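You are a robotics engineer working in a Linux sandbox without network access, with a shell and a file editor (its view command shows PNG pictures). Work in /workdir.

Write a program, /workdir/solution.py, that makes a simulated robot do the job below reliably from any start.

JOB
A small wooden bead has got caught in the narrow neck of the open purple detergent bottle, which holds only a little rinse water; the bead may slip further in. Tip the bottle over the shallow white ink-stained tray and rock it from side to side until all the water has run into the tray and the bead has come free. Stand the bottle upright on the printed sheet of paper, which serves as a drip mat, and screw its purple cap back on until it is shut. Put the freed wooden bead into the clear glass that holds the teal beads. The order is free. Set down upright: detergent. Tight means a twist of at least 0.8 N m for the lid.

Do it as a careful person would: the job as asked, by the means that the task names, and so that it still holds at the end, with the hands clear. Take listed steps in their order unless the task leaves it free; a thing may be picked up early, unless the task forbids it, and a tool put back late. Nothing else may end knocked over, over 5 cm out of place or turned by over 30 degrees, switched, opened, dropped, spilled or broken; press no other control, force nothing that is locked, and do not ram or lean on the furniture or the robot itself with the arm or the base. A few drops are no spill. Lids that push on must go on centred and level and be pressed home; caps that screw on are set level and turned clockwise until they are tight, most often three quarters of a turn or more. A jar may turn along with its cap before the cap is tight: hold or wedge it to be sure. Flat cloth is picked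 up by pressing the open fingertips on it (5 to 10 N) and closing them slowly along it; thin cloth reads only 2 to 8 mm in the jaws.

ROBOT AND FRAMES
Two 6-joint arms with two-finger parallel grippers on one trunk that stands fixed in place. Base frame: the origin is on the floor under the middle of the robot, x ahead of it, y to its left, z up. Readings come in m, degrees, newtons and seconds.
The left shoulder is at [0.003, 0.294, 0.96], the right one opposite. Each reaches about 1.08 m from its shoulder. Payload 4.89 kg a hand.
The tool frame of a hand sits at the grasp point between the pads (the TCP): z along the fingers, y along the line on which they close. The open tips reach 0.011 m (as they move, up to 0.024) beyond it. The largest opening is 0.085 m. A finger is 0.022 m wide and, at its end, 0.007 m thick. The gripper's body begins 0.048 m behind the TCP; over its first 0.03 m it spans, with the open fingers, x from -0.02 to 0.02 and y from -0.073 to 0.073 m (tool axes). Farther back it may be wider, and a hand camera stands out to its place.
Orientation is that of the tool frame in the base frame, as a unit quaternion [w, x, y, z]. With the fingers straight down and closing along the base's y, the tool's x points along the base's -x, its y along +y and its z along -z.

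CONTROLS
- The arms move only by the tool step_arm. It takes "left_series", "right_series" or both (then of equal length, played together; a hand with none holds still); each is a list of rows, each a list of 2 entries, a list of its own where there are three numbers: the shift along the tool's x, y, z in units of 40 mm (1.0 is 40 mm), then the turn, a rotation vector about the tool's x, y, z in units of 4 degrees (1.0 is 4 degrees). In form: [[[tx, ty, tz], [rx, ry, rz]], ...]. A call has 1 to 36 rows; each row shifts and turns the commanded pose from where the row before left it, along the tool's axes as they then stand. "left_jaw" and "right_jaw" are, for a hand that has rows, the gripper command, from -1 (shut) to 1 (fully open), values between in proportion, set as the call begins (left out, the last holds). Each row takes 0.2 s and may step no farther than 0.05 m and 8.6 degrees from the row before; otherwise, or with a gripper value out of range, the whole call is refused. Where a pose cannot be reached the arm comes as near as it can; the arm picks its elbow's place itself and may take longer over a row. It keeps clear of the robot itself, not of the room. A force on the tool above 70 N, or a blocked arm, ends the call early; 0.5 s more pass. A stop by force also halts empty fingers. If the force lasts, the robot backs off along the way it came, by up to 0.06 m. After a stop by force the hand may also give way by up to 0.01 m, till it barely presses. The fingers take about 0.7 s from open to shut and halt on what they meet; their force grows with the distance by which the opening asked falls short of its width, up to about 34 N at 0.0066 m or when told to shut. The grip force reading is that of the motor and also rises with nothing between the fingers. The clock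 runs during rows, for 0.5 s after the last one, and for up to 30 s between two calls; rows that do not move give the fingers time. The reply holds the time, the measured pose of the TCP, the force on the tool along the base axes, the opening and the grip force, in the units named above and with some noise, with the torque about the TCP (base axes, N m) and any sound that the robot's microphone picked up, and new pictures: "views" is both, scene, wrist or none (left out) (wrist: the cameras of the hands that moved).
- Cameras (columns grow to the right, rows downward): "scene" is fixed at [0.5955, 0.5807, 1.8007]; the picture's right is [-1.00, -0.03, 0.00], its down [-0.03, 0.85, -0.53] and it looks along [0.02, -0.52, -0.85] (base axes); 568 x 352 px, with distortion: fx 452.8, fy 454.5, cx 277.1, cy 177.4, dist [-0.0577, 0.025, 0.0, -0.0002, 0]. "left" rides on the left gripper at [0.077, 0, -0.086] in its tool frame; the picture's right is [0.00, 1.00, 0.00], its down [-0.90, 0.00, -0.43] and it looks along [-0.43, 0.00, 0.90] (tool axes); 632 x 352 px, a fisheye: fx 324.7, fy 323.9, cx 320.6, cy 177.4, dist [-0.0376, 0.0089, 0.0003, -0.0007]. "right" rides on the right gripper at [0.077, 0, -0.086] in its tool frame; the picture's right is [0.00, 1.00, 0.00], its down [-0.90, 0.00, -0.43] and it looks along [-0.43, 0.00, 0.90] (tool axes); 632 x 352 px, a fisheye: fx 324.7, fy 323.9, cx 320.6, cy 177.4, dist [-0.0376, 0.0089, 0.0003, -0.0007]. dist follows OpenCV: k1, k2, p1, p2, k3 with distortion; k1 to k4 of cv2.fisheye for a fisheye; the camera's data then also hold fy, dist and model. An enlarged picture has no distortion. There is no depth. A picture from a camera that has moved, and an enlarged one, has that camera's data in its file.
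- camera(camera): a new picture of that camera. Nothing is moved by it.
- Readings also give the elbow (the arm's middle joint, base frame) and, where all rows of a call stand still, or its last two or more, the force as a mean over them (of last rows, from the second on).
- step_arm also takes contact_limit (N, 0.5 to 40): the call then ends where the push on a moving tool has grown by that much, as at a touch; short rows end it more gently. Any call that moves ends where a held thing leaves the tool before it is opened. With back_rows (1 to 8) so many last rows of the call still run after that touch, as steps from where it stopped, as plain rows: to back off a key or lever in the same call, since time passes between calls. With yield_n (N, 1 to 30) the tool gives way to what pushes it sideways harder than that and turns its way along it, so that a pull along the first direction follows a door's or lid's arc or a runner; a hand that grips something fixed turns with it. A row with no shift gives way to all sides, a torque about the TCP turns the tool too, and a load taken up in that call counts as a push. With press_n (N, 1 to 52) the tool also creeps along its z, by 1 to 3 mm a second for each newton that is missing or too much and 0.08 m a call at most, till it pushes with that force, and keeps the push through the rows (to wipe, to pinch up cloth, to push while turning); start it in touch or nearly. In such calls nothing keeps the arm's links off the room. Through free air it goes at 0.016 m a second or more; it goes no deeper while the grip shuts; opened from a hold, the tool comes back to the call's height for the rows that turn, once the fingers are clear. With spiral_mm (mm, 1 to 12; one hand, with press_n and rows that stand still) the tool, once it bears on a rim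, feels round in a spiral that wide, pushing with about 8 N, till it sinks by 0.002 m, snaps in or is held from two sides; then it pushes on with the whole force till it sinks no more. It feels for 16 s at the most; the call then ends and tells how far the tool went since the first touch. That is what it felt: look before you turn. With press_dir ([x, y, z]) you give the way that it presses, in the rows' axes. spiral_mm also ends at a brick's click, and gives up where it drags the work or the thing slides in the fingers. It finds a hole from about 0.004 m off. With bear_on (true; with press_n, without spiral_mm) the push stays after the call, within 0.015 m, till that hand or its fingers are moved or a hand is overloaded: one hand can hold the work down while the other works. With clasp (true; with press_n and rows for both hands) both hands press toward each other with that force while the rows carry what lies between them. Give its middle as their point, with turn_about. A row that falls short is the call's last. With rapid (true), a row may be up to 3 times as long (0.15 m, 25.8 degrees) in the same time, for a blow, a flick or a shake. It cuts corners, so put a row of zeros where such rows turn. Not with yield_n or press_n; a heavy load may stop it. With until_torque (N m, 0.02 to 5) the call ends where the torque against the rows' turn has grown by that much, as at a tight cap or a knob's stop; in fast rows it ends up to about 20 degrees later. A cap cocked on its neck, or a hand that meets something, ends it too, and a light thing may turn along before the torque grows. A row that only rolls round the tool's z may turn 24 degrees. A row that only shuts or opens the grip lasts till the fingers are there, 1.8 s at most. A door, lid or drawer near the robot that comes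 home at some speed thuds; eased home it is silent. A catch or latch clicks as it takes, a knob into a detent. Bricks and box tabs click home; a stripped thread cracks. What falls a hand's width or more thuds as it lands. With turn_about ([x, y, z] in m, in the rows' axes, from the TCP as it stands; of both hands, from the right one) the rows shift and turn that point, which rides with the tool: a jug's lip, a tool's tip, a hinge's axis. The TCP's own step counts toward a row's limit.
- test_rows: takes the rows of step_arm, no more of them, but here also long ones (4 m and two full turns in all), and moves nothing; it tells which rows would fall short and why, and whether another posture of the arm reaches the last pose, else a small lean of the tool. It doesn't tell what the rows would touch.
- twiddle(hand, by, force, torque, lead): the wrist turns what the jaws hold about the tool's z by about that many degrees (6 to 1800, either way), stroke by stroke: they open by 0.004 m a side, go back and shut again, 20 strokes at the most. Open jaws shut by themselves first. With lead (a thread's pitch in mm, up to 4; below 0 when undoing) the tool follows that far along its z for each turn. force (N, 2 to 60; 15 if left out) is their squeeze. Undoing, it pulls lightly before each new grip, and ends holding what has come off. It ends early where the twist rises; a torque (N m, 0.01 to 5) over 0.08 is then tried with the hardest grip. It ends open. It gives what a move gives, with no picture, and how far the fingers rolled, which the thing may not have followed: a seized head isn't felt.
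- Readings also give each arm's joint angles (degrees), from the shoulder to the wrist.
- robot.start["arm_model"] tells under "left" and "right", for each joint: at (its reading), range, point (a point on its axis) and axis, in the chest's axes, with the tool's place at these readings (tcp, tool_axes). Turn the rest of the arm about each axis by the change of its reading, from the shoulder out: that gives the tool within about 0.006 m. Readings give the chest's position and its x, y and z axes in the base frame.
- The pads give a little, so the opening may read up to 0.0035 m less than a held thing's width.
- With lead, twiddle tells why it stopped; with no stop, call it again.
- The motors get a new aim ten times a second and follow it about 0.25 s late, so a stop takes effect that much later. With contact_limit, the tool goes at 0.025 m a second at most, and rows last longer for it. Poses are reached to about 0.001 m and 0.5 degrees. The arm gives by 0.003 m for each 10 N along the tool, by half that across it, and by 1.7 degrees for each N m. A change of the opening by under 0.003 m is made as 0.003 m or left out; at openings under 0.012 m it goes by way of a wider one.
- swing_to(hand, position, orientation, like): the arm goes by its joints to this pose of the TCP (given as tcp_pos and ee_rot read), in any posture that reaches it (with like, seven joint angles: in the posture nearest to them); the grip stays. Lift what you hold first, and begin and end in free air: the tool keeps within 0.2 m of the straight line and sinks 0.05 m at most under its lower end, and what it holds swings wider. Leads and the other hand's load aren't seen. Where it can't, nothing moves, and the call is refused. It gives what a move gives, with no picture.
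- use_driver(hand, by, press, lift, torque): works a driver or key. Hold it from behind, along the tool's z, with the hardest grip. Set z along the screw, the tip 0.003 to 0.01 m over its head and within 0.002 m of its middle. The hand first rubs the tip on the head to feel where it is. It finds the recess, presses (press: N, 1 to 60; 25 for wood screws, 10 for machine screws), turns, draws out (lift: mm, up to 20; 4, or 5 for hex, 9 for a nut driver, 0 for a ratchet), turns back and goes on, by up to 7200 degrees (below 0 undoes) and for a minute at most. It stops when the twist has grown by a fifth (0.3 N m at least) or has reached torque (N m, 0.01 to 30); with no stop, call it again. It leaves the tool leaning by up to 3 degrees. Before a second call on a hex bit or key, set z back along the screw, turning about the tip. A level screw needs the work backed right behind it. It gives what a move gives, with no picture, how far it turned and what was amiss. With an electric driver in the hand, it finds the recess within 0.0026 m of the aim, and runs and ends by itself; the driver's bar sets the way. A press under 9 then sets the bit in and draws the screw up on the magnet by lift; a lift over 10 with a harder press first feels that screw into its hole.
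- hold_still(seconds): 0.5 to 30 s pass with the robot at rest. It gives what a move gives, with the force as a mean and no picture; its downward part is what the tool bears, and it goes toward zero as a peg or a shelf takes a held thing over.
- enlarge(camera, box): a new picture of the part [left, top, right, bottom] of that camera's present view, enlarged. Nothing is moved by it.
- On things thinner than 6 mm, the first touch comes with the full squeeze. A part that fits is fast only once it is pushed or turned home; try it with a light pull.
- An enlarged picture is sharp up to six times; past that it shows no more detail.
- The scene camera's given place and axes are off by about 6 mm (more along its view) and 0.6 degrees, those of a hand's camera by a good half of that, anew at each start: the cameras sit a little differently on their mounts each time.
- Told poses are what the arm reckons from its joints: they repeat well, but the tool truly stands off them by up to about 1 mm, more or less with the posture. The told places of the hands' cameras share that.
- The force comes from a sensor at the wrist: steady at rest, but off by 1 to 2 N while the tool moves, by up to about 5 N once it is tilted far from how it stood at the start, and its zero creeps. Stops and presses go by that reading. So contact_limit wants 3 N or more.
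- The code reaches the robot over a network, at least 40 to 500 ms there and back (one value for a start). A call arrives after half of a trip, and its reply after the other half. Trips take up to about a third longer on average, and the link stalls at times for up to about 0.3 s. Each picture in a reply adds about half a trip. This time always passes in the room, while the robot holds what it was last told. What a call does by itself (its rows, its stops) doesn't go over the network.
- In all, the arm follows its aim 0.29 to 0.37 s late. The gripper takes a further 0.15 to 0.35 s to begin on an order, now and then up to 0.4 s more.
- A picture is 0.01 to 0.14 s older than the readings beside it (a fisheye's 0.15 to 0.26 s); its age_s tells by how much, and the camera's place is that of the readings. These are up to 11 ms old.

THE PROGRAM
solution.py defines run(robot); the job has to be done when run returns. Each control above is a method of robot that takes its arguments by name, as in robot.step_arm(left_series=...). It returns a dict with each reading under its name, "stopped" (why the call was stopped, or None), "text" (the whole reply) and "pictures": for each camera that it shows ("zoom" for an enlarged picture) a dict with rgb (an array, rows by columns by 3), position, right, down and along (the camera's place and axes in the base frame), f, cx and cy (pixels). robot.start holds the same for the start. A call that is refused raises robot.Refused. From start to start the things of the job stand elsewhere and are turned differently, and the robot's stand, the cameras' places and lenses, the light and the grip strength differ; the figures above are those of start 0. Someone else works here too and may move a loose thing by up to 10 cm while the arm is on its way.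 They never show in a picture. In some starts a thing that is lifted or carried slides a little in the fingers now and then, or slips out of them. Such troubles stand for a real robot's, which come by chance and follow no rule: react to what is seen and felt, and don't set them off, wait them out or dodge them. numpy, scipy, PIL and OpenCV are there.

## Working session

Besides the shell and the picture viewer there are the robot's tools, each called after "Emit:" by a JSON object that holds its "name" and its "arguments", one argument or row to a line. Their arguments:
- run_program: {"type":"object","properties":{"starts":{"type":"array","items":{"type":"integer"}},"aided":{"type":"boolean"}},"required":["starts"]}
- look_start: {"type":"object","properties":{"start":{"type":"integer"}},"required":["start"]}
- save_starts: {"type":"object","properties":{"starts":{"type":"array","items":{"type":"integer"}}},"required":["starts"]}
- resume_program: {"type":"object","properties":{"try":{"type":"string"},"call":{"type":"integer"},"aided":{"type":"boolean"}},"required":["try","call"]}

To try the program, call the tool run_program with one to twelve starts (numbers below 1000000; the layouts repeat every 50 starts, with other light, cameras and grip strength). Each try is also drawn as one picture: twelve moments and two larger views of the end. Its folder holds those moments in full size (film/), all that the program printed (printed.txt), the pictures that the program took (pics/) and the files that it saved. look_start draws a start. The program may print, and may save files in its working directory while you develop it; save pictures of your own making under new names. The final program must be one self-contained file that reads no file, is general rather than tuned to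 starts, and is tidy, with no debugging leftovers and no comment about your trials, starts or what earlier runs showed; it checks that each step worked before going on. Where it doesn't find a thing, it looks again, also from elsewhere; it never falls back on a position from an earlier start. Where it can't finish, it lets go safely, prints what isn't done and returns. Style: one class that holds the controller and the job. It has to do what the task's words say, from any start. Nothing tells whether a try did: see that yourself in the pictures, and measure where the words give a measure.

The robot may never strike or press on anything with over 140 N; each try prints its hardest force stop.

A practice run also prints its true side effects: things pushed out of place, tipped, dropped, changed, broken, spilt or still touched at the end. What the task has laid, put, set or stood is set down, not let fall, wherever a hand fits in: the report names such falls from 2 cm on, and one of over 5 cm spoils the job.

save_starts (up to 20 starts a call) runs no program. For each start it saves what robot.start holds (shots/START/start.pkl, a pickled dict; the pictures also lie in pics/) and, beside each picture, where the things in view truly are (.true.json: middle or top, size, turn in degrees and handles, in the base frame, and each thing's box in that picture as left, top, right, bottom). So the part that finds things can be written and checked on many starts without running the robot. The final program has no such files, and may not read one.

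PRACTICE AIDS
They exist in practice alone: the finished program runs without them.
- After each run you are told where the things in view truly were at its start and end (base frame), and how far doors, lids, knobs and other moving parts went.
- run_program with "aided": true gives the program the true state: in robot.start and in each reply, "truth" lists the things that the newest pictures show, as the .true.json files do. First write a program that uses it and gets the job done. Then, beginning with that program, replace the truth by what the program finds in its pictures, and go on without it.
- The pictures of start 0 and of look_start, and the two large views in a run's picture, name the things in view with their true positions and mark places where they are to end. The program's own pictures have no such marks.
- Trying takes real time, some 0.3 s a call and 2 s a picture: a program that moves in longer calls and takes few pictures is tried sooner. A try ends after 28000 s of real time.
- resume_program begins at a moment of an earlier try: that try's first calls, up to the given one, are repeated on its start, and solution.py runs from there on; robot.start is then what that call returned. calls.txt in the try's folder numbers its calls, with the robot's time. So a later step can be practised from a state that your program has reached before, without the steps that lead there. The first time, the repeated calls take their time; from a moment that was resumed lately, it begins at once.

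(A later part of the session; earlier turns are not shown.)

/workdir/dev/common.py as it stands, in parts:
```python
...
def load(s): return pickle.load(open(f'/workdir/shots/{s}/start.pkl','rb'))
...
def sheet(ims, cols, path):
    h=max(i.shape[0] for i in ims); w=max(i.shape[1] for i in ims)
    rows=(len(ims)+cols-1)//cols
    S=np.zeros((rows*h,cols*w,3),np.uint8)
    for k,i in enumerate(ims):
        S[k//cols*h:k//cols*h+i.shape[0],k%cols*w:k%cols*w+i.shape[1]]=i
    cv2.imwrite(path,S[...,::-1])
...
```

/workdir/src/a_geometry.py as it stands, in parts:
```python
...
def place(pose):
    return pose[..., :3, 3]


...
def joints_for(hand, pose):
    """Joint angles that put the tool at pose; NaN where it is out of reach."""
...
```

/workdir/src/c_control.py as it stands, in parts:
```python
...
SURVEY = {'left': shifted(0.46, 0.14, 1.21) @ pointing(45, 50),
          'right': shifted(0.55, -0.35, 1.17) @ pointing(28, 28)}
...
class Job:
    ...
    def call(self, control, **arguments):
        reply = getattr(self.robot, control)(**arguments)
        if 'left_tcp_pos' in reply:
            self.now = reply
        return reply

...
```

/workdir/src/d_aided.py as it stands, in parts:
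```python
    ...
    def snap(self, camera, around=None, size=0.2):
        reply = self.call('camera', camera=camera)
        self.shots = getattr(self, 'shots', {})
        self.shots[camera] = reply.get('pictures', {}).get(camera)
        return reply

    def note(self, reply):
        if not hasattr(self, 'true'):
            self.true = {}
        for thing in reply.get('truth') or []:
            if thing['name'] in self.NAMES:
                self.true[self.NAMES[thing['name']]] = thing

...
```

```bash
cd /workdir && cat dev/common.py dev/fake.py dev/dbg.py; ls shots | head -50; ls shots/3 shots/3/pics; ls runs; python3 -c "
import cv2, scipy, numpy; print(cv2.__version__, scipy.__version__, numpy.__version__)"
```

```text
import pickle, json, numpy as np, cv2
def load(s): return pickle.load(open(f'/workdir/shots/{s}/start.pkl','rb'))
def truth(s):
    T={}
    for c in ['left','right','scene']:
        for t in json.load(open(f'/workdir/shots/{s}/pics/000_{c}.true.json'))['things']:
            T.setdefault(t['name'],t)
    return T
def sheet(ims, cols, path):
    h=max(i.shape[0] for i in ims); w=max(i.shape[1] for i in ims)
    rows=(len(ims)+cols-1)//cols
    S=np.zeros((rows*h,cols*w,3),np.uint8)
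    for k,i in enumerate(ims):
        S[k//cols*h:k//cols*h+i.shape[0],k%cols*w:k%cols*w+i.shape[1]]=i
    cv2.imwrite(path,S[...,::-1])
def project(p,P):
    P=np.asarray(P,float); d=P-np.asarray(p['position'])
    x=d@np.asarray(p['right']); y=d@np.asarray(p['down']); z=d@np.asarray(p['along'])
    k=p.get('dist'); m=p.get('model'); fy=p.get('fy',p['f'])
    if m=='fisheye':
        r=np.hypot(x,y)+1e-12; t=np.arctan2(r,z); t2=t*t
        s=t*(1+t2*(k[0]+t2*(k[1]+t2*(k[2]+t2*k[3]))))/r
        u,v=x*s,y*s
    else:
        z=np.where(z>1e-3,z,1e-3)
        u,v=x/z,y/z
        if m=='radial':
            r2=np.minimum(u*u+v*v,2); s=1+r2*(k[0]+r2*(k[1]+r2*k[4]))
            u,v=u*s+2*k[2]*u*v+k[3]*(r2+2*u*u),v*s+k[2]*(r2+2*v*v)+2*k[3]*u*v
    return np.stack([p['cx']+p['f']*u,p['cy']+fy*v],-1)
def ortho(p,z,x0,x1,y0,y1,res):
    xs=np.arange(x1,x0,-res); ys=np.arange(y1,y0,-res)
    X,Y=np.meshgrid(xs,ys,indexing='ij')
    uv=project(p,np.stack([X,Y,np.full_like(X,z)],-1)).astype(np.float32)
    im=cv2.remap(p['rgb'],uv[...,0],uv[...,1],cv2.INTER_LINEAR)
    h,w=p['rgb'].shape[:2]
    ok=(uv[...,0]>=0)&(uv[...,0]<w-1)&(uv[...,1]>=0)&(uv[...,1]<h-1)
    return im,ok
import glob,os
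def pic(path):
    p=json.load(open(path[:-4]+'.json')); p['rgb']=cv2.imread(path)[...,::-1].copy(); return p
def runpics(run,pat='*'): return sorted(glob.glob(f'/workdir/runs/{run}*/pics/{pat}.png'))
def show(files,cols=3,out='/workdir/view/a.png',scale=1):
    ims=[]
    for f in files:
        im=cv2.imread(f)[...,::-1].copy()
        if scale!=1: im=cv2.resize(im,None,fx=scale,fy=scale,interpolation=cv2.INTER_AREA if scale<1 else cv2.INTER_CUBIC)
        cv2.putText(im,os.path.basename(f)[:-4],(5,18),0,0.6,(255,255,0),1); ims.append(im)
    sheet(ims,cols,out)
def deskview(p,z,u0=-0.05,u1=1.25,v0=0.35,v1=1.2,res=0.0025):
    U,V=np.meshgrid(np.arange(u0,u1,res),np.arange(v1,v0,-res)); r=np.sqrt(.5)
    P=np.stack([(U+V)*r,(V-U)*r,np.full_like(U,z)],-1); uv=project(p,P).astype(np.float32)
    im=cv2.remap(p['rgb'],uv[...,0],uv[...,1],cv2.INTER_LINEAR)
    return im
def shift(s): return np.array([*(np.array(truth(s%50)['paper sheet']['centre'][:2])-[1.011,-0.212]),0])
def inroom(p,s):
    p=dict(p); p['position']=np.array(p['position'])-shift(s); return p
"""kinematic stand-in robot to test planning"""
import sys,io,contextlib,time,traceback,numpy as np
from common import load,truth,shift
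src=''.join(open('/workdir/src/'+f).read() for f in ('a_geometry.py','c_control.py','d_aided.py','e_job.py'))
G={}; exec(compile(src,'sol','exec'),G); globals().update({k:v for k,v in G.items() if not k.startswith('__')})
class Fake:
    class Refused(Exception): pass
    def __init__(s,n,rng=None):
        st=load(n); s.T={}; s.q={}; s.w={'left':.085,'right':.085}; s.t=0; s.hold={}; s.tw=0; s.calls=0; s.pics=0
        for h in s.w:
            T=shifted(*st[h+'_tcp_pos']); T[:3,:3]=Rotation.from_quat(np.roll(st[h+'_ee_rot'],-1)).as_matrix(); s.T[h]=T; s.q[h]=np.delete(st[h+'_joint angles'],2)
        t=truth(n); s.paper=t['paper sheet']
        s.P={k:standing(*t[m]['centre'][:2],t[m]['yaw']) for k,m in (('bottle','laundry detergent'),('tray','mixing tray'),('glass','bead jar'))}
        s.P['cap']=standing(*(shift(n)[:2]+(0.686,-0.021)))
        if rng is not None:
            s.P['bottle']=s.P['bottle']@turned('z',rng.uniform(0,360)); s.P['tray']=s.P['tray']@turned('z',rng.uniform(0,360))
        s.P['bead']=s.P['tray']@shifted(0.01,0.01,0.013)
        s.start=s.reply()
    def reply(s,stopped=None):
        o={'t':s.t,'stopped':stopped,'right_mean force':[0,0,0]}
        for h in s.w:
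            o[h+'_tcp_pos']=place(s.T[h]).tolist(); o[h+'_ee_rot']=np.roll(Rotation.from_matrix(s.T[h][:3,:3]).as_quat(),1).tolist()
            o[h+'_joint angles']=np.insert(s.q[h],2,0).tolist(); o[h+'_grip_width']=s.w[h]; o[h+'_force']=[0,0,0]; o[h+'_moment']=[0,0,max(0,(s.tw-265)*.06)]
        inv={v:k for k,v in Job.NAMES.items()}
        o['truth']=[s.paper]+[{'name':inv[k],'centre':place(P@shifted(z={'bottle':.1415,'cap':.02}.get(k,0))).round(4).tolist(),'yaw':float(yaw_of(P)),'tilt':0} for k,P in s.P.items()]
        return o
    def camera(s,camera): s.pics+=1; return s.reply()
    def hold_still(s,seconds): s.t+=seconds; return s.reply()
    def swing_to(s,hand,position,orientation,like):
        s.q[hand]=np.delete(like,2); assert allowed(s.q[hand]),(hand,s.q[hand]); s.T[hand]=link_frames(hand,s.q[hand])[3]; return s.reply()
    def step_arm(s,**a):
        h='left' if 'left_series' in a else 'right'; rows=a[h+'_series']; assert 1<=len(rows)<=36; s.calls+=1; s.t+=.7+.2*len(rows)
        if h+'_jaw' in a:
            s.w[h]=(a[h+'_jaw']+1)/2*.085; s.hold.pop(h,None)
            if s.w[h]==0:
                for k,l,w in (('cap',(0,0,.032),.058),('bottle',(.064,0,.157),.024),('bottle',(0,0,.258),.052),('bead',(0,0,.018),.019)):
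                    if np.linalg.norm(place(s.P[k]@shifted(*l))-place(s.T[h]))<.012: s.hold[h]=(k,np.linalg.inv(s.T[h])@s.P[k]); s.w[h]=w; break
        for t,r in rows:
            assert np.linalg.norm(t)*.04<=.05 and (np.linalg.norm(r)*4<=8.6 or not any(r[:2]+t)),(t,r)
            D=shifted(*np.multiply(t,.04)); D[:3,:3]=Rotation.from_rotvec(np.multiply(r,4),degrees=True).as_matrix(); s.T[h]=s.T[h]@D
            s.q[h]=joints_for(h,s.T[h]); assert np.isfinite(s.q[h]).all() and abs(s.q[h][5])<175,('reach',h,s.q[h])
            k=s.hold.get(h,[None])[0]
            if k: s.P[k]=s.T[h]@s.hold[h][1]
            if k=='cap' and not any(t) and place(s.P[k])[2]<.995 and place(s.P[k])[2]>.9:
                s.tw+=r[2]*4
                if 'until_torque' in a and s.tw>268: return s.reply('torque')
            if 'contact_limit' in a and len(rows)>1 and rows[0]==rows[-1]:
                z=place(s.P[k])[2] if k else place(s.T[h])[2]
                if z<{'bottle':.7401,'cap':.9901,'bead':.794,None:.7666}[k]: return s.reply('touch')
        return s.reply()
if __name__=='__main__':
    rand=len(sys.argv)>3
    for n in range(int(sys.argv[1]),int(sys.argv[2])):
        f=Fake(n%40,np.random.default_rng(n) if rand else None); t0=time.time(); buf=io.StringIO(); log=[]
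        j=Job(f)
        for name in ('plan_turn','plan_pour'):
            def wrap(fn,name=name):
                def g(*a,**k):
                    r=fn(*a,**k); log.append('turn %d->%d %.2f'%(yaw_of(j.at['bottle']),yaw_of(r[1]),np.linalg.norm(place(r[1])-place(j.at['bottle']))) if name=='plan_turn' else 'pour %d %d %d '%r[0][:3]+str(np.interp((103,135,160),ROLLS,r[0][3]).round(3))); return r
                return g
            setattr(j,name,wrap(getattr(j,name)))
        try:
            with contextlib.redirect_stdout(buf): j.run()
            res='ok'
        except Exception as e:
            res='FAIL '+repr(e)+' '+'/'.join(f.name for f in traceback.extract_tb(e.__traceback__)[2:])
        print(n,res,'cpu %.1f simt %d calls %d'%(time.time()-t0,f.t,f.calls),log,flush=True)
from fake import *
import cv2
def why(j,hand,poses,opening=None,held=None,other=None,things=None,skip=()):
    q=joints_for(hand,poses); 
    if not allowed(q).all(): return 'joints '+str(q[~allowed(q)][0].round())
    held=held or j.held[hand]
    c,r=j.body(hand,q,j.opening(hand) if opening is None else opening,held); out=[]
    for name,P in {**j.at,**(things or {})}.items():
        if name in BLOCKS and name not in skip:
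            d=distance_to(BLOCKS[name],apply(np.linalg.inv(P),c))-r
            if name=='desk': d[:,32:]=1
            i=np.unravel_index(d.argmin(),d.shape); out.append((round(float(d.min()),3),name,int(i[0]),int(i[1])))
    d=gaps(c[:,BEFORE_HAND:],r[BEFORE_HAND:],c[:,:LONG_LINKS],r[:LONG_LINKS])+.015; out.append((round(float(d.min()),3),'self'))
    if other is not None:
        f,fr=j.body(OTHER[hand],other,OPEN,None); d=gaps(c,r,f.reshape(-1,3),np.tile(fr,len(other))); i=np.unravel_index(d.argmin(),d.shape); out.append((round(float(d.min()),3),'other',int(i[0]),int(i[1])))
    return sorted(out)[:2]
def topview(j,extra=(),scale=450):
    im=np.full((int(.75*scale),int(1.2*scale),3),255,np.uint8); inv=np.linalg.inv(j.at['desk'])
    def px(P): L=apply(inv,P); return np.stack([(L[...,0]+.05)*scale,(.6-L[...,1])*scale],-1).astype(np.int32)
    for name,P in j.at.items():
        if name in BLOCKS and name!='robot':
            for b in BLOCKS[name]:
                cv2.polylines(im,[px(apply(P,[(b[0],b[2],0),(b[1],b[2],0),(b[1],b[3],0),(b[0],b[3],0)]))],True,{'tray':(0,0,255),'glass':(0,160,160),'bottle':(160,0,160),'cap':(160,0,160)}.get(name,(0,0,0)))
    for pts,col in extra:
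        for p in px(pts).reshape(-1,2): cv2.circle(im,tuple(int(v) for v in p),1,col,-1)
    return im
def job(n):
    f=Fake(n); j=Job(f); j.survey(); return f,j
0
1
10
11
12
13
14
15
16
17
18
19
2
20
21
22
23
24
25
26
27
28
29
3
30
31
32
33
34
35
36
37
38
39
4
5
6
7
8
9
shots/3:
pics
start.pkl

shots/3/pics:
000_left.json
000_left.png
000_left.true.json
000_right.json
000_right.png
000_right.true.json
000_scene.json
000_scene.png
000_scene.true.json
003_start5
004_start5
005_start5
006_start5
007_start5
008_start5
009_start5
010_start5
011_start5
012_start0
013_start5
014_start15
015_start0
016_start0
017_start0
018_start18
018_start21
018_start3
018_start7
019_start1
019_start10
019_start11
019_start12
019_start13
019_start14
019_start15
019_start2
019_start4
019_start6
019_start8
019_start9
4.12.0 1.16.1 2.3.5
```

```bash
cd /workdir && python3 -c "
import pickle
log=pickle.load(open('runs/019_start1/log.pkl','rb'))
for e in log:
    print(e['name'],e['cameras'],e['count'],{k:(v[0] if v else None) for k,v in e['held'].items()})
import pprint
pprint.pprint(log[0]['true'],width=200)
print({k:(v if k!='rgb' else v.shape) for k,v in log[0]['shots']['left'].items()})
"; cat shots/3/pics/000_scene.true.json | head -c 5000
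```

```text
cap () 4 {'left': None, 'right': None}
bottle ('left', 'right') 9 {'left': None, 'right': None}
bottle ('right', 'left') 22 {'left': None, 'right': None}
tray ('left', 'right') 31 {'left': None, 'right': 'bottle'}
tray ('left', 'right') 36 {'left': None, 'right': 'bottle'}
bottle ('left', 'right') 44 {'left': None, 'right': 'bottle'}
cap ('left',) 52 {'left': None, 'right': None}
cap ('left', 'right') 55 {'left': None, 'right': None}
bottle ('right', 'left') 65 {'left': 'cap', 'right': None}
bottle ('left',) 73 {'left': 'cap', 'right': 'bottle'}
paper ('left', 'scene', 'right') 88 {'left': None, 'right': 'bottle'}
bottle ('right', 'left') 96 {'left': None, 'right': None}
tray ('left',) 100 {'left': None, 'right': None}
bead () 100 {'left': None, 'right': None}
bead ('left',) 102 {'left': None, 'right': None}
glass ('right',) 108 {'left': 'bead', 'right': None}
glass ('left',) 110 {'left': 'bead', 'right': None}
bead ('left',) 116 {'left': None, 'right': None}
{'bead': {'centre': [0.841, 0.123, 0.99], 'foot_top_z': [0.982, 0.998], 'name': 'wooden bead', 'size': [0.018, 0.017, 0.016], 'tilt': 0, 'yaw': 71.0},
 'bottle': {'centre': [0.832, 0.126, 0.881], 'foot_top_z': [0.74, 1.023], 'handles': [[0.768, 0.147, 0.903]], 'name': 'laundry detergent', 'size': [0.165, 0.092, 0.283], 'tilt': 0, 'yaw': 161.0},
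 'cap': {'centre': [0.7220000000000001, 0.014000000000000002, 0.76]},
 'glass': {'centre': [0.635, 0.431, 0.786], 'foot_top_z': [0.74, 0.832], 'name': 'bead jar', 'size': [0.08, 0.078, 0.092], 'tilt': 0, 'yaw': 171.0},
 'paper': {'centre': [1.047, -0.177, 0.74],
           'corners': [[1.081, -0.004, 0.74], [0.87, -0.187, 0.74], [1.012, -0.35, 0.74], [1.223, -0.167, 0.74]],
           'lies_open': 1.0,
           'name': 'paper sheet',
           'own_corners': [[0.87, -0.187, 0.74], [1.012, -0.35, 0.74], [1.223, -0.167, 0.74], [1.081, -0.004, 0.74]],
           'top_z': 0.741},
 'tray': {'centre': [0.592, 0.238, 0.748], 'foot_top_z': [0.74, 0.756], 'name': 'mixing tray', 'size': [0.14, 0.1, 0.016], 'tilt': 0, 'yaw': 89.0}}
{'position': array([0.4635, 0.1427, 1.325 ]), 'right': array([ 0.7056, -0.7086,  0.0033]), 'down': array([-0.6846, -0.6829, -0.2547]), 'along': array([ 0.1828,  0.1776, -0.967 ]), 'f': 324.7, 'cx': 320.6, 'cy': 177.4, 'fy': 323.9, 'dist': array([-0.0376,  0.0089,  0.0003, -0.0007]), 'model': 'fisheye', 'age_s': 0.216, 'rgb': (352, 632, 3)}
{"time_s": 0.0, "things": [{"name": "laundry detergent", "centre": [0.9, 0.013, 0.881], "size": [0.165, 0.092, 0.283], "yaw": -26.0, "tilt": 0, "foot_top_z": [0.74, 1.023], "handles": [[0.96, -0.016, 0.903]], "box": [309, 190, 347, 272]}, {"name": "mixing tray", "centre": [0.735, 0.176, 0.748], "size": [0.14, 0.1, 0.016], "yaw": -39.0, "tilt": 0, "foot_top_z": [0.74, 0.756], "box": [317, 187, 345, 208]}, {"name": "paper sheet", "centre": [1.011, -0.212, 0.74], "corners": [[1.046, -0.039, 0.74], [0.835, -0.222, 0.74], [0.977, -0.385, 0.74], [1.187, -0.202, 0.74]], "top_z": 0.741, "own_corners": [[0.835, -0.222, 0.74], [0.977, -0.385, 0.74], [1.187, -0.202, 0.74], [1.046, -0.039, 0.74]], "lies_open": 1.0, "box": [232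, 273, 343, 360]}, {"name": "wooden bead", "centre": [0.891, 0.018, 0.99], "size": [0.018, 0.017, 0.016], "yaw": -116.0, "tilt": 0, "foot_top_z": [0.982, 0.998], "box": [328, 191, 334, 198]}, {"name": "bead jar", "centre": [0.566, 0.125, 0.786], "size": [0.08, 0.078, 0.092], "yaw": 161.0, "tilt": 0, "foot_top_z": [0.74, 0.832], "box": [282, 159, 303, 189]}]}
```

```bash
cd /workdir/dev && cat > v1.py <<'E'
import pickle,sys,glob,numpy as np,cv2
from common import *
run=sys.argv[1]
log=pickle.load(open(f'/workdir/runs/{run}/log.pkl','rb'))
ims=[]
for i,e in enumerate(log):
    for c in (e['cameras'] if i else ('left','right')):
        im=e['shots'][c]['rgb'].copy(); cv2.putText(im,f"{i} {e['name']} {c}",(5,18),0,0.6,(255,255,0),1); ims.append(im)
sheet(ims[:12],3,'/workdir/view/a.png'); sheet(ims[12:],3,'/workdir/view/b.png')
E
python3 v1.py 019_start1
```

```text
(no output)
```

View /workdir/view/a.png

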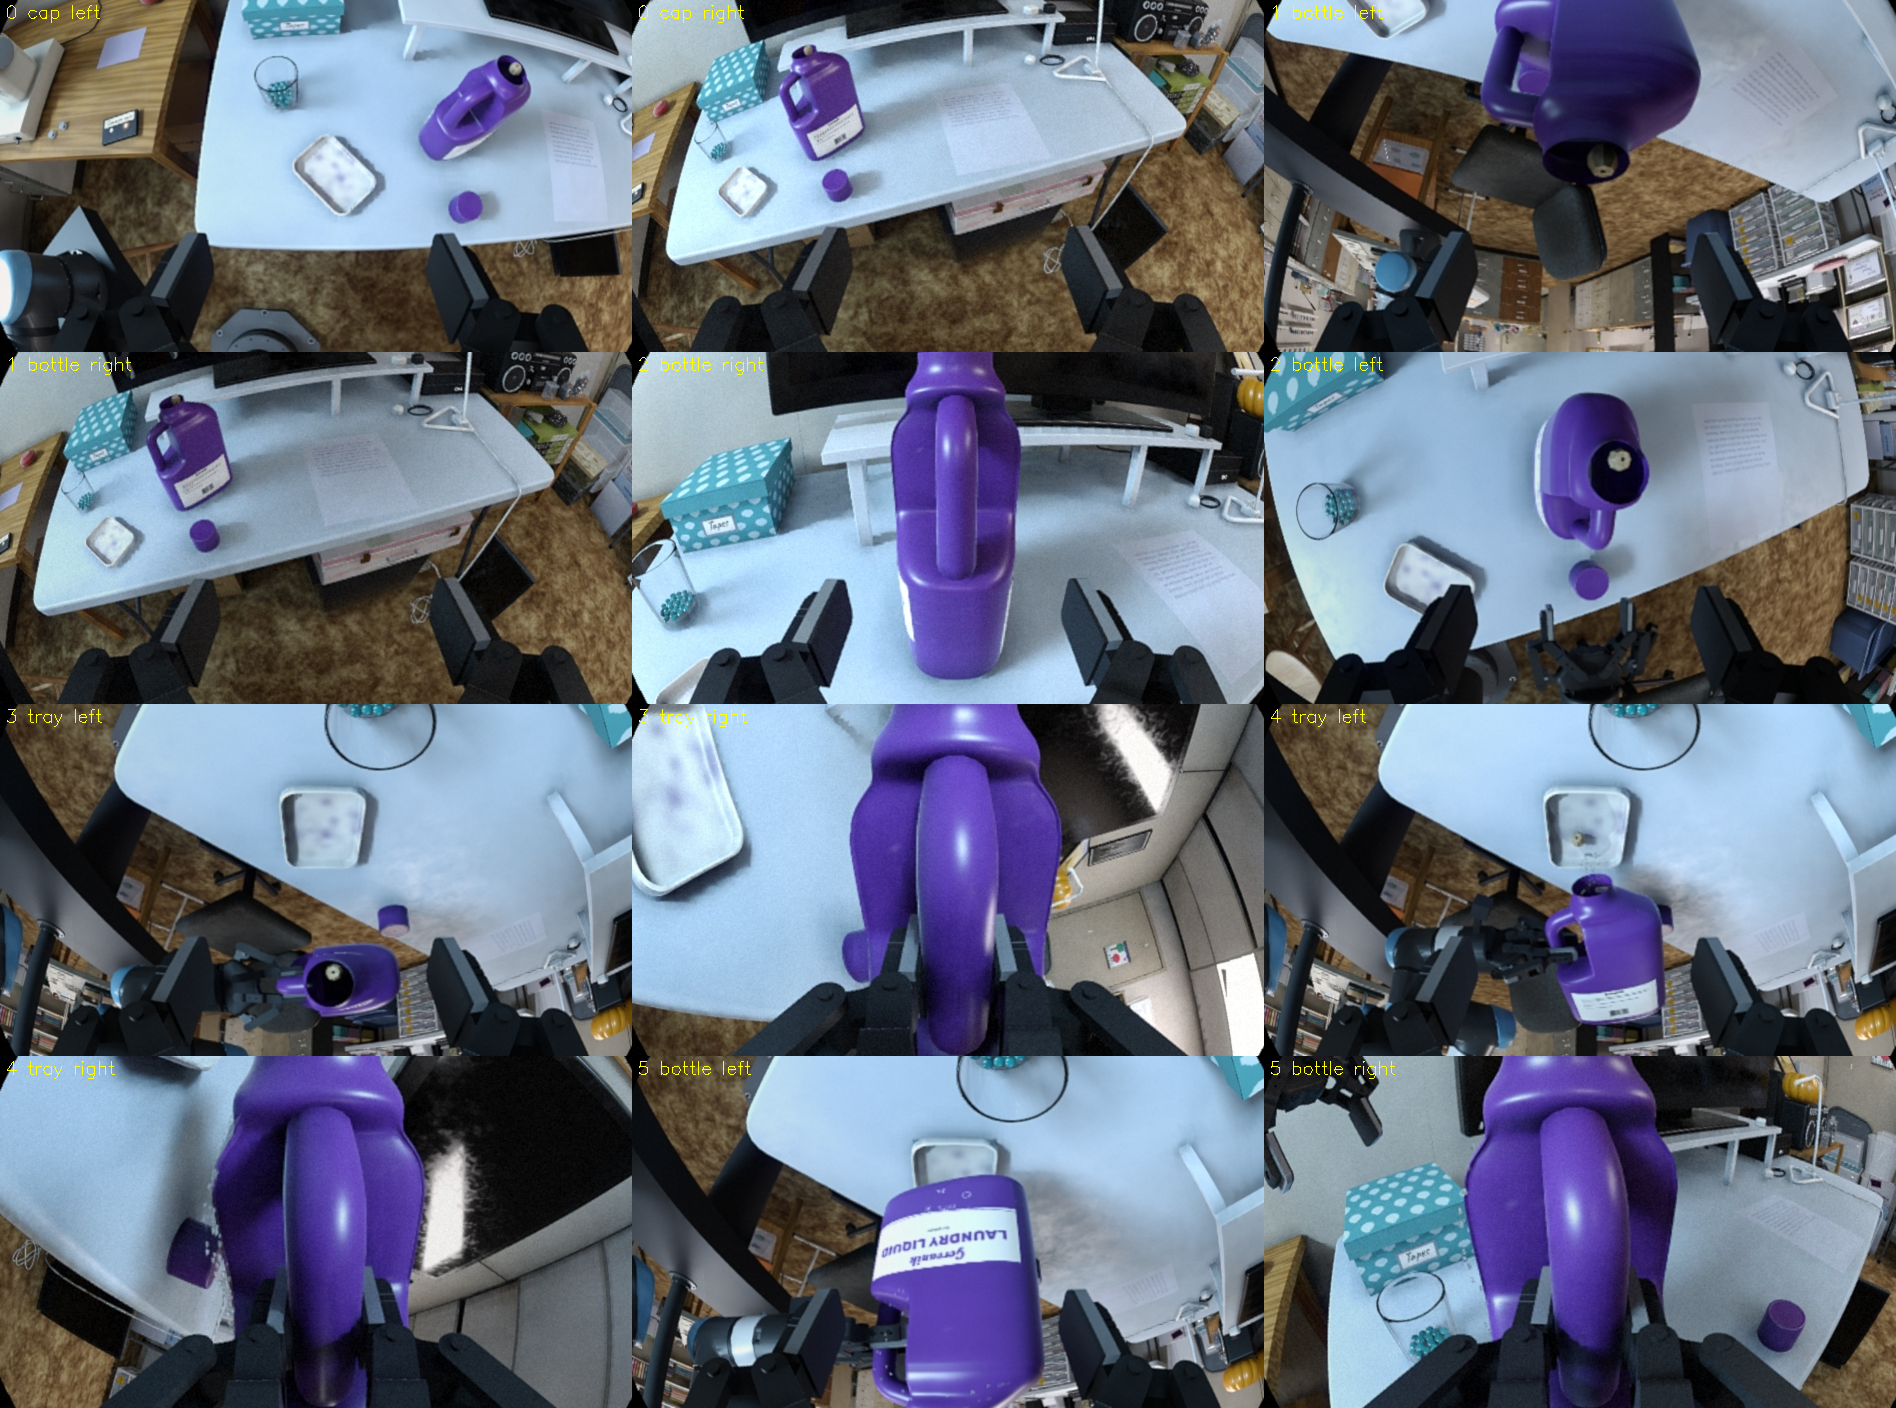

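View /workdir/view/b.png

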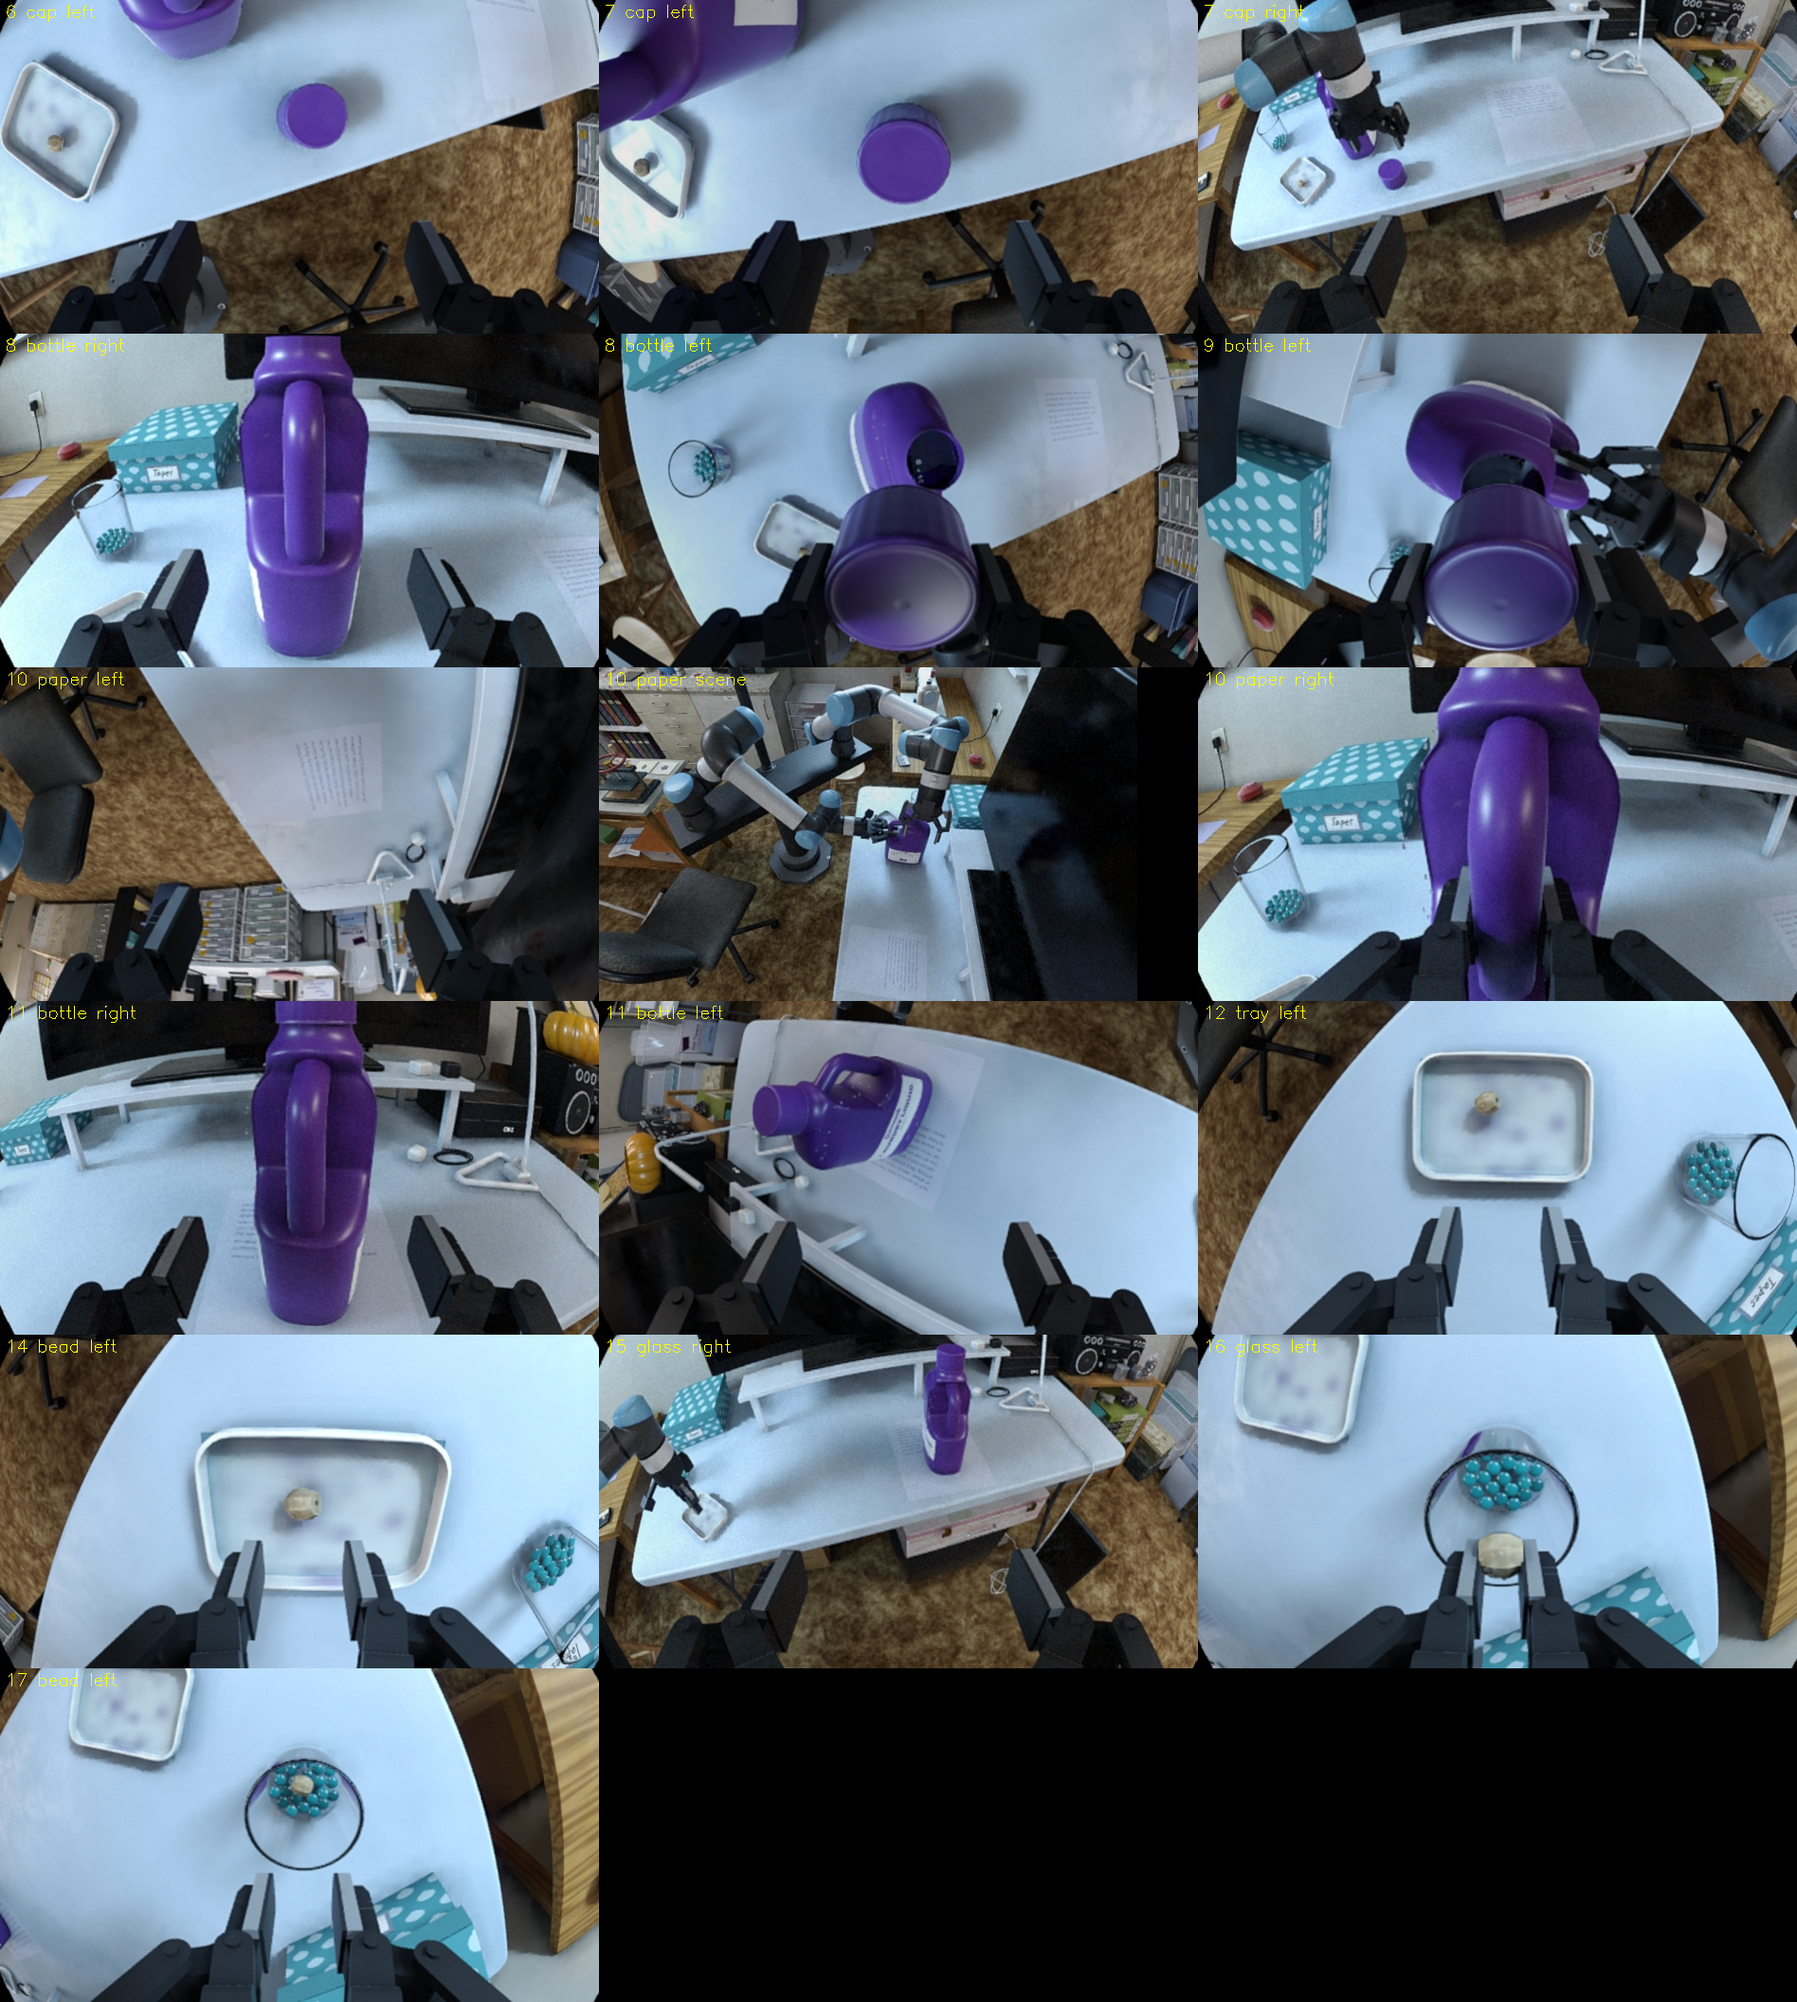

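```bash
cd /workdir && cat > dev/s1.py <<'E'

def run(robot):
    import pickle
    j = Job(robot)
    for hand in ('right', 'left'):
        pose = SURVEY[hand]
        j.call('swing_to', hand=hand, position=place(pose).tolist(),
               orientation=np.roll(Rotation.from_matrix(pose[:3, :3]).as_quat(), 1).tolist(),
               like=np.insert(joints_for(hand, pose), 2, 0).tolist())
    j.note(robot.start)
    for c in ('left', 'right', 'scene'):
        j.snap(c)
    pickle.dump([{'name': 'survey', 'cameras': (), 'true': j.true, 'shots': j.shots, 'held': j.held, 'at': {}, 'now': {k: v for k, v in j.now.items() if k not in ('pictures', 'truth')}}], open('log.pkl', 'wb'))
E
cp solution.py dev/aided_full.py; cat src/a_geometry.py src/c_control.py src/d_aided.py dev/s1.py > solution.py
```

```text
(no output)
```

Emit:
{"name": "run_program", "arguments": {
  "starts": [16,17,19,20,22,23,24,25,26,27,28,29],
  "aided": true
}}

```text
start 16: the program ran to its end; ended at 9 s after 5 calls; force stops 0; side effects: none; picture: runs/020_start16/film.png
truly, at the start (base frame, m): laundry detergent middle [0.804, -0.118, 0.881], turned 110.0 degrees; mixing tray middle [0.728, 0.14, 0.748], turned 127.0 degrees; paper sheet middle [1.011, -0.212, 0.74], its own corners [[0.835, -0.222, 0.74], [0.977, -0.385, 0.74], [1.187, -0.202, 0.74], [1.046, -0.039, 0.74]], 100% lying open; wooden bead middle [0.807, -0.127, 0.99], turned 20.0 degrees; bead jar middle [0.646, 0.333, 0.786], turned 20.0 degrees
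truly, at the end (base frame, m): laundry detergent middle [0.804, -0.118, 0.881], turned 110.0 degrees; mixing tray middle [0.728, 0.14, 0.748], turned 127.0 degrees; paper sheet middle [1.011, -0.212, 0.74], its own corners [[0.835, -0.222, 0.74], [0.977, -0.385, 0.74], [1.187, -0.202, 0.74], [1.046, -0.039, 0.74]], 100% lying open; wooden bead middle [0.807, -0.127, 0.99], turned 20.0 degrees; bead jar middle [0.646, 0.333, 0.786], turned 20.0 degrees

start 17: the program ran to its end; ended at 8 s after 5 calls; force stops 0; side effects: none; picture: runs/020_start17/film.png
truly, at the start (base frame, m): laundry detergent middle [0.854, -0.116, 0.881], turned -134.0 degrees; mixing tray middle [0.665, 0.366, 0.748], turned -100.0 degrees; paper sheet middle [1.011, -0.212, 0.74], its own corners [[0.835, -0.222, 0.74], [0.977, -0.385, 0.74], [1.187, -0.202, 0.74], [1.046, -0.039, 0.74]], 100% lying open; wooden bead middle [0.861, -0.109, 0.99], turned 136.0 degrees; bead jar middle [0.463, 0.411, 0.786], turned 127.0 degrees
truly, at the end (base frame, m): laundry detergent middle [0.854, -0.116, 0.881], turned -134.0 degrees; mixing tray middle [0.665, 0.366, 0.748], turned -100.0 degrees; paper sheet middle [1.011, -0.212, 0.74], its own corners [[0.835, -0.222, 0.74], [0.977, -0.385, 0.74], [1.187, -0.202, 0.74], [1.046, -0.039, 0.74]], 100% lying open; wooden bead middle [0.861, -0.109, 0.99], turned 136.0 degrees; bead jar middle [0.463, 0.411, 0.786], turned 127.0 degrees

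start 19: the program ran to its end; ended at 7 s after 5 calls; force stops 0; side effects: none; picture: runs/020_start19/film.png
truly, at the start (base frame, m): laundry detergent middle [0.969, 0.04, 0.881], turned 27.0 degrees; mixing tray middle [0.677, 0.222, 0.748], turned -63.0 degrees; paper sheet middle [1.011, -0.212, 0.74], its own corners [[0.835, -0.222, 0.74], [0.977, -0.385, 0.74], [1.187, -0.202, 0.74], [1.046, -0.039, 0.74]], 100% lying open; wooden bead middle [0.961, 0.036, 0.99], turned -63.0 degrees; bead jar middle [0.487, 0.292, 0.786], turned -25.0 degrees
truly, at the end (base frame, m): laundry detergent middle [0.969, 0.04, 0.881], turned 27.0 degrees; mixing tray middle [0.677, 0.222, 0.748], turned -63.0 degrees; paper sheet middle [1.011, -0.212, 0.74], its own corners [[0.835, -0.222, 0.74], [0.977, -0.385, 0.74], [1.187, -0.202, 0.74], [1.046, -0.039, 0.74]], 100% lying open; wooden bead middle [0.961, 0.036, 0.99], turned -63.0 degrees; bead jar middle [0.487, 0.292, 0.786], turned -25.0 degrees

start 20: the program ran to its end; ended at 7 s after 5 calls; force stops 0; side effects: none; picture: runs/020_start20/film.png
truly, at the start (base frame, m): laundry detergent middle [0.913, 0.105, 0.881], turned 87.0 degrees; mixing tray middle [0.566, 0.117, 0.748], turned -128.0 degrees; paper sheet middle [1.011, -0.212, 0.74], its own corners [[0.835, -0.222, 0.74], [0.977, -0.385, 0.74], [1.187, -0.202, 0.74], [1.046, -0.039, 0.74]], 100% lying open; wooden bead middle [0.912, 0.095, 0.99], turned -3.0 degrees; bead jar middle [0.611, 0.355, 0.786], turned 77.0 degrees
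truly, at the end (base frame, m): laundry detergent middle [0.913, 0.105, 0.881], turned 87.0 degrees; mixing tray middle [0.566, 0.117, 0.748], turned -128.0 degrees; paper sheet middle [1.011, -0.212, 0.74], its own corners [[0.835, -0.222, 0.74], [0.977, -0.385, 0.74], [1.187, -0.202, 0.74], [1.046, -0.039, 0.74]], 100% lying open; wooden bead middle [0.912, 0.095, 0.99], turned -3.0 degrees; bead jar middle [0.611, 0.355, 0.786], turned 77.0 degrees

start 22: the program ran to its end; ended at 6 s after 5 calls; force stops 0; side effects: none; picture: runs/020_start22/film.png
truly, at the start (base frame, m): laundry detergent middle [0.835, 0.17, 0.881], turned -146.0 degrees; mixing tray middle [0.559, 0.165, 0.748], turned -18.0 degrees; paper sheet middle [1.047, -0.177, 0.74], its own corners [[0.87, -0.187, 0.74], [1.012, -0.35, 0.74], [1.223, -0.167, 0.74], [1.081, -0.004, 0.74]], 100% lying open; wooden bead middle [0.843, 0.176, 0.99], turned 124.0 degrees; bead jar middle [0.566, 0.482, 0.786], turned 8.0 degrees
truly, at the end (base frame, m): laundry detergent middle [0.835, 0.17, 0.881], turned -146.0 degrees; mixing tray middle [0.559, 0.165, 0.748], turned -18.0 degrees; paper sheet middle [1.047, -0.177, 0.74], its own corners [[0.87, -0.187, 0.74], [1.012, -0.35, 0.74], [1.223, -0.167, 0.74], [1.081, -0.004, 0.74]], 100% lying open; wooden bead middle [0.843, 0.176, 0.99], turned 124.0 degrees; bead jar middle [0.566, 0.482, 0.786], turned 8.0 degrees

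start 23: the program ran to its end; ended at 7 s after 5 calls; force stops 0; side effects: none; picture: runs/020_start23/film.png
truly, at the start (base frame, m): laundry detergent middle [0.981, 0.027, 0.881], turned 49.0 degrees; mixing tray middle [0.718, 0.281, 0.748], turned 111.0 degrees; paper sheet middle [1.047, -0.247, 0.74], its own corners [[0.87, -0.258, 0.74], [1.012, -0.421, 0.74], [1.223, -0.237, 0.74], [1.081, -0.074, 0.74]], 100% lying open; wooden bead middle [0.975, 0.019, 0.99], turned -42.0 degrees; bead jar middle [0.544, 0.359, 0.786], turned -163.0 degrees
truly, at the end (base frame, m): laundry detergent middle [0.981, 0.027, 0.881], turned 49.0 degrees; mixing tray middle [0.718, 0.281, 0.748], turned 111.0 degrees; paper sheet middle [1.047, -0.247, 0.74], its own corners [[0.87, -0.258, 0.74], [1.012, -0.421, 0.74], [1.223, -0.237, 0.74], [1.081, -0.074, 0.74]], 100% lying open; wooden bead middle [0.975, 0.019, 0.99], turned -42.0 degrees; bead jar middle [0.544, 0.359, 0.786], turned -163.0 degrees

start 24: the program ran to its end; ended at 9 s after 5 calls; force stops 0; side effects: none; picture: runs/020_start24/film.png
truly, at the start (base frame, m): laundry detergent middle [0.969, 0.059, 0.881], turned -58.0 degrees; mixing tray middle [0.749, 0.194, 0.748], turned 79.0 degrees; paper sheet middle [1.011, -0.212, 0.74], its own corners [[0.835, -0.222, 0.74], [0.977, -0.385, 0.74], [1.187, -0.202, 0.74], [1.046, -0.039, 0.74]], 100% lying open; wooden bead middle [0.964, 0.067, 0.99], turned -148.0 degrees; bead jar middle [0.491, 0.443, 0.786], turned 165.0 degrees
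truly, at the end (base frame, m): laundry detergent middle [0.969, 0.059, 0.881], turned -58.0 degrees; mixing tray middle [0.749, 0.194, 0.748], turned 79.0 degrees; paper sheet middle [1.011, -0.212, 0.74], its own corners [[0.835, -0.222, 0.74], [0.977, -0.385, 0.74], [1.187, -0.202, 0.74], [1.046, -0.039, 0.74]], 100% lying open; wooden bead middle [0.964, 0.067, 0.99], turned -148.0 degrees; bead jar middle [0.491, 0.443, 0.786], turned 165.0 degrees

start 25: the program ran to its end; ended at 8 s after 5 calls; force stops 0; side effects: none; picture: runs/020_start25/film.png
truly, at the start (base frame, m): laundry detergent middle [0.916, 0.016, 0.881], turned 26.0 degrees; mixing tray middle [0.499, 0.317, 0.748], turned -139.0 degrees; paper sheet middle [1.011, -0.212, 0.74], its own corners [[0.835, -0.222, 0.74], [0.977, -0.385, 0.74], [1.187, -0.202, 0.74], [1.046, -0.039, 0.74]], 100% lying open; wooden bead middle [0.907, 0.012, 0.99], turned -65.0 degrees; bead jar middle [0.576, 0.484, 0.786], turned 168.0 degrees
truly, at the end (base frame, m): laundry detergent middle [0.916, 0.016, 0.881], turned 26.0 degrees; mixing tray middle [0.499, 0.317, 0.748], turned -139.0 degrees; paper sheet middle [1.011, -0.212, 0.74], its own corners [[0.835, -0.222, 0.74], [0.977, -0.385, 0.74], [1.187, -0.202, 0.74], [1.046, -0.039, 0.74]], 100% lying open; wooden bead middle [0.907, 0.012, 0.99], turned -65.0 degrees; bead jar middle [0.576, 0.484, 0.786], turned 168.0 degrees

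start 26: the program ran to its end; ended at 9 s after 5 calls; force stops 0; side effects: none; picture: runs/020_start26/film.png
truly, at the start (base frame, m): laundry detergent middle [0.837, 0.084, 0.881], turned -14.0 degrees; mixing tray middle [0.675, 0.223, 0.748], turned 39.0 degrees; paper sheet middle [1.011, -0.212, 0.74], its own corners [[0.835, -0.222, 0.74], [0.977, -0.385, 0.74], [1.187, -0.202, 0.74], [1.046, -0.039, 0.74]], 100% lying open; wooden bead middle [0.827, 0.087, 0.99], turned -104.0 degrees; bead jar middle [0.544, 0.274, 0.786], turned 37.0 degrees
truly, at the end (base frame, m): laundry detergent middle [0.837, 0.084, 0.881], turned -14.0 degrees; mixing tray middle [0.675, 0.223, 0.748], turned 39.0 degrees; paper sheet middle [1.011, -0.212, 0.74], its own corners [[0.835, -0.222, 0.74], [0.977, -0.385, 0.74], [1.187, -0.202, 0.74], [1.046, -0.039, 0.74]], 100% lying open; wooden bead middle [0.827, 0.087, 0.99], turned -104.0 degrees; bead jar middle [0.544, 0.274, 0.786], turned 37.0 degrees

start 27: the program ran to its end; ended at 7 s after 5 calls; force stops 0; side effects: none; picture: runs/020_start27/film.png
truly, at the start (base frame, m): laundry detergent middle [0.923, 0.062, 0.881], turned -72.0 degrees; mixing tray middle [0.625, 0.39, 0.748], turned -108.0 degrees; paper sheet middle [1.011, -0.212, 0.74], its own corners [[0.835, -0.222, 0.74], [0.977, -0.385, 0.74], [1.187, -0.202, 0.74], [1.046, -0.039, 0.74]], 100% lying open; wooden bead middle [0.92, 0.072, 0.99], turned -163.0 degrees; bead jar middle [0.524, 0.248, 0.786], turned -102.0 degrees
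truly, at the end (base frame, m): laundry detergent middle [0.923, 0.062, 0.881], turned -72.0 degrees; mixing tray middle [0.625, 0.39, 0.748], turned -108.0 degrees; paper sheet middle [1.011, -0.212, 0.74], its own corners [[0.835, -0.222, 0.74], [0.977, -0.385, 0.74], [1.187, -0.202, 0.74], [1.046, -0.039, 0.74]], 100% lying open; wooden bead middle [0.92, 0.072, 0.99], turned -163.0 degrees; bead jar middle [0.524, 0.248, 0.786], turned -102.0 degrees

start 28: the program ran to its end; ended at 8 s after 5 calls; force stops 0; side effects: none; picture: runs/020_start28/film.png
truly, at the start (base frame, m): laundry detergent middle [0.91, 0.054, 0.881], turned -139.0 degrees; mixing tray middle [0.506, 0.242, 0.748], turned -152.0 degrees; paper sheet middle [1.011, -0.212, 0.74], its own corners [[0.835, -0.222, 0.74], [0.977, -0.385, 0.74], [1.187, -0.202, 0.74], [1.046, -0.039, 0.74]], 100% lying open; wooden bead middle [0.918, 0.061, 0.99], turned 131.0 degrees; bead jar middle [0.725, 0.317, 0.786], turned 133.0 degrees
truly, at the end (base frame, m): laundry detergent middle [0.91, 0.054, 0.881], turned -139.0 degrees; mixing tray middle [0.506, 0.242, 0.748], turned -152.0 degrees; paper sheet middle [1.011, -0.212, 0.74], its own corners [[0.835, -0.222, 0.74], [0.977, -0.385, 0.74], [1.187, -0.202, 0.74], [1.046, -0.039, 0.74]], 100% lying open; wooden bead middle [0.918, 0.061, 0.99], turned 131.0 degrees; bead jar middle [0.725, 0.317, 0.786], turned 133.0 degrees

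start 29: the program ran to its end; ended at 7 s after 5 calls; force stops 0; side effects: none; picture: runs/020_start29/film.png
truly, at the start (base frame, m): laundry detergent middle [0.951, 0.168, 0.881], turned -55.0 degrees; mixing tray middle [0.675, 0.445, 0.748], turned 154.0 degrees; paper sheet middle [1.047, -0.177, 0.74], its own corners [[0.87, -0.187, 0.74], [1.012, -0.35, 0.74], [1.223, -0.167, 0.74], [1.081, -0.004, 0.74]], 100% lying open; wooden bead middle [0.945, 0.176, 0.99], turned -145.0 degrees; bead jar middle [0.5, 0.276, 0.786], turned -119.0 degrees
truly, at the end (base frame, m): laundry detergent middle [0.951, 0.168, 0.881], turned -55.0 degrees; mixing tray middle [0.675, 0.445, 0.748], turned 154.0 degrees; paper sheet middle [1.047, -0.177, 0.74], its own corners [[0.87, -0.187, 0.74], [1.012, -0.35, 0.74], [1.223, -0.167, 0.74], [1.081, -0.004, 0.74]], 100% lying open; wooden bead middle [0.945, 0.176, 0.99], turned -145.0 degrees; bead jar middle [0.5, 0.276, 0.786], turned -119.0 degrees
```

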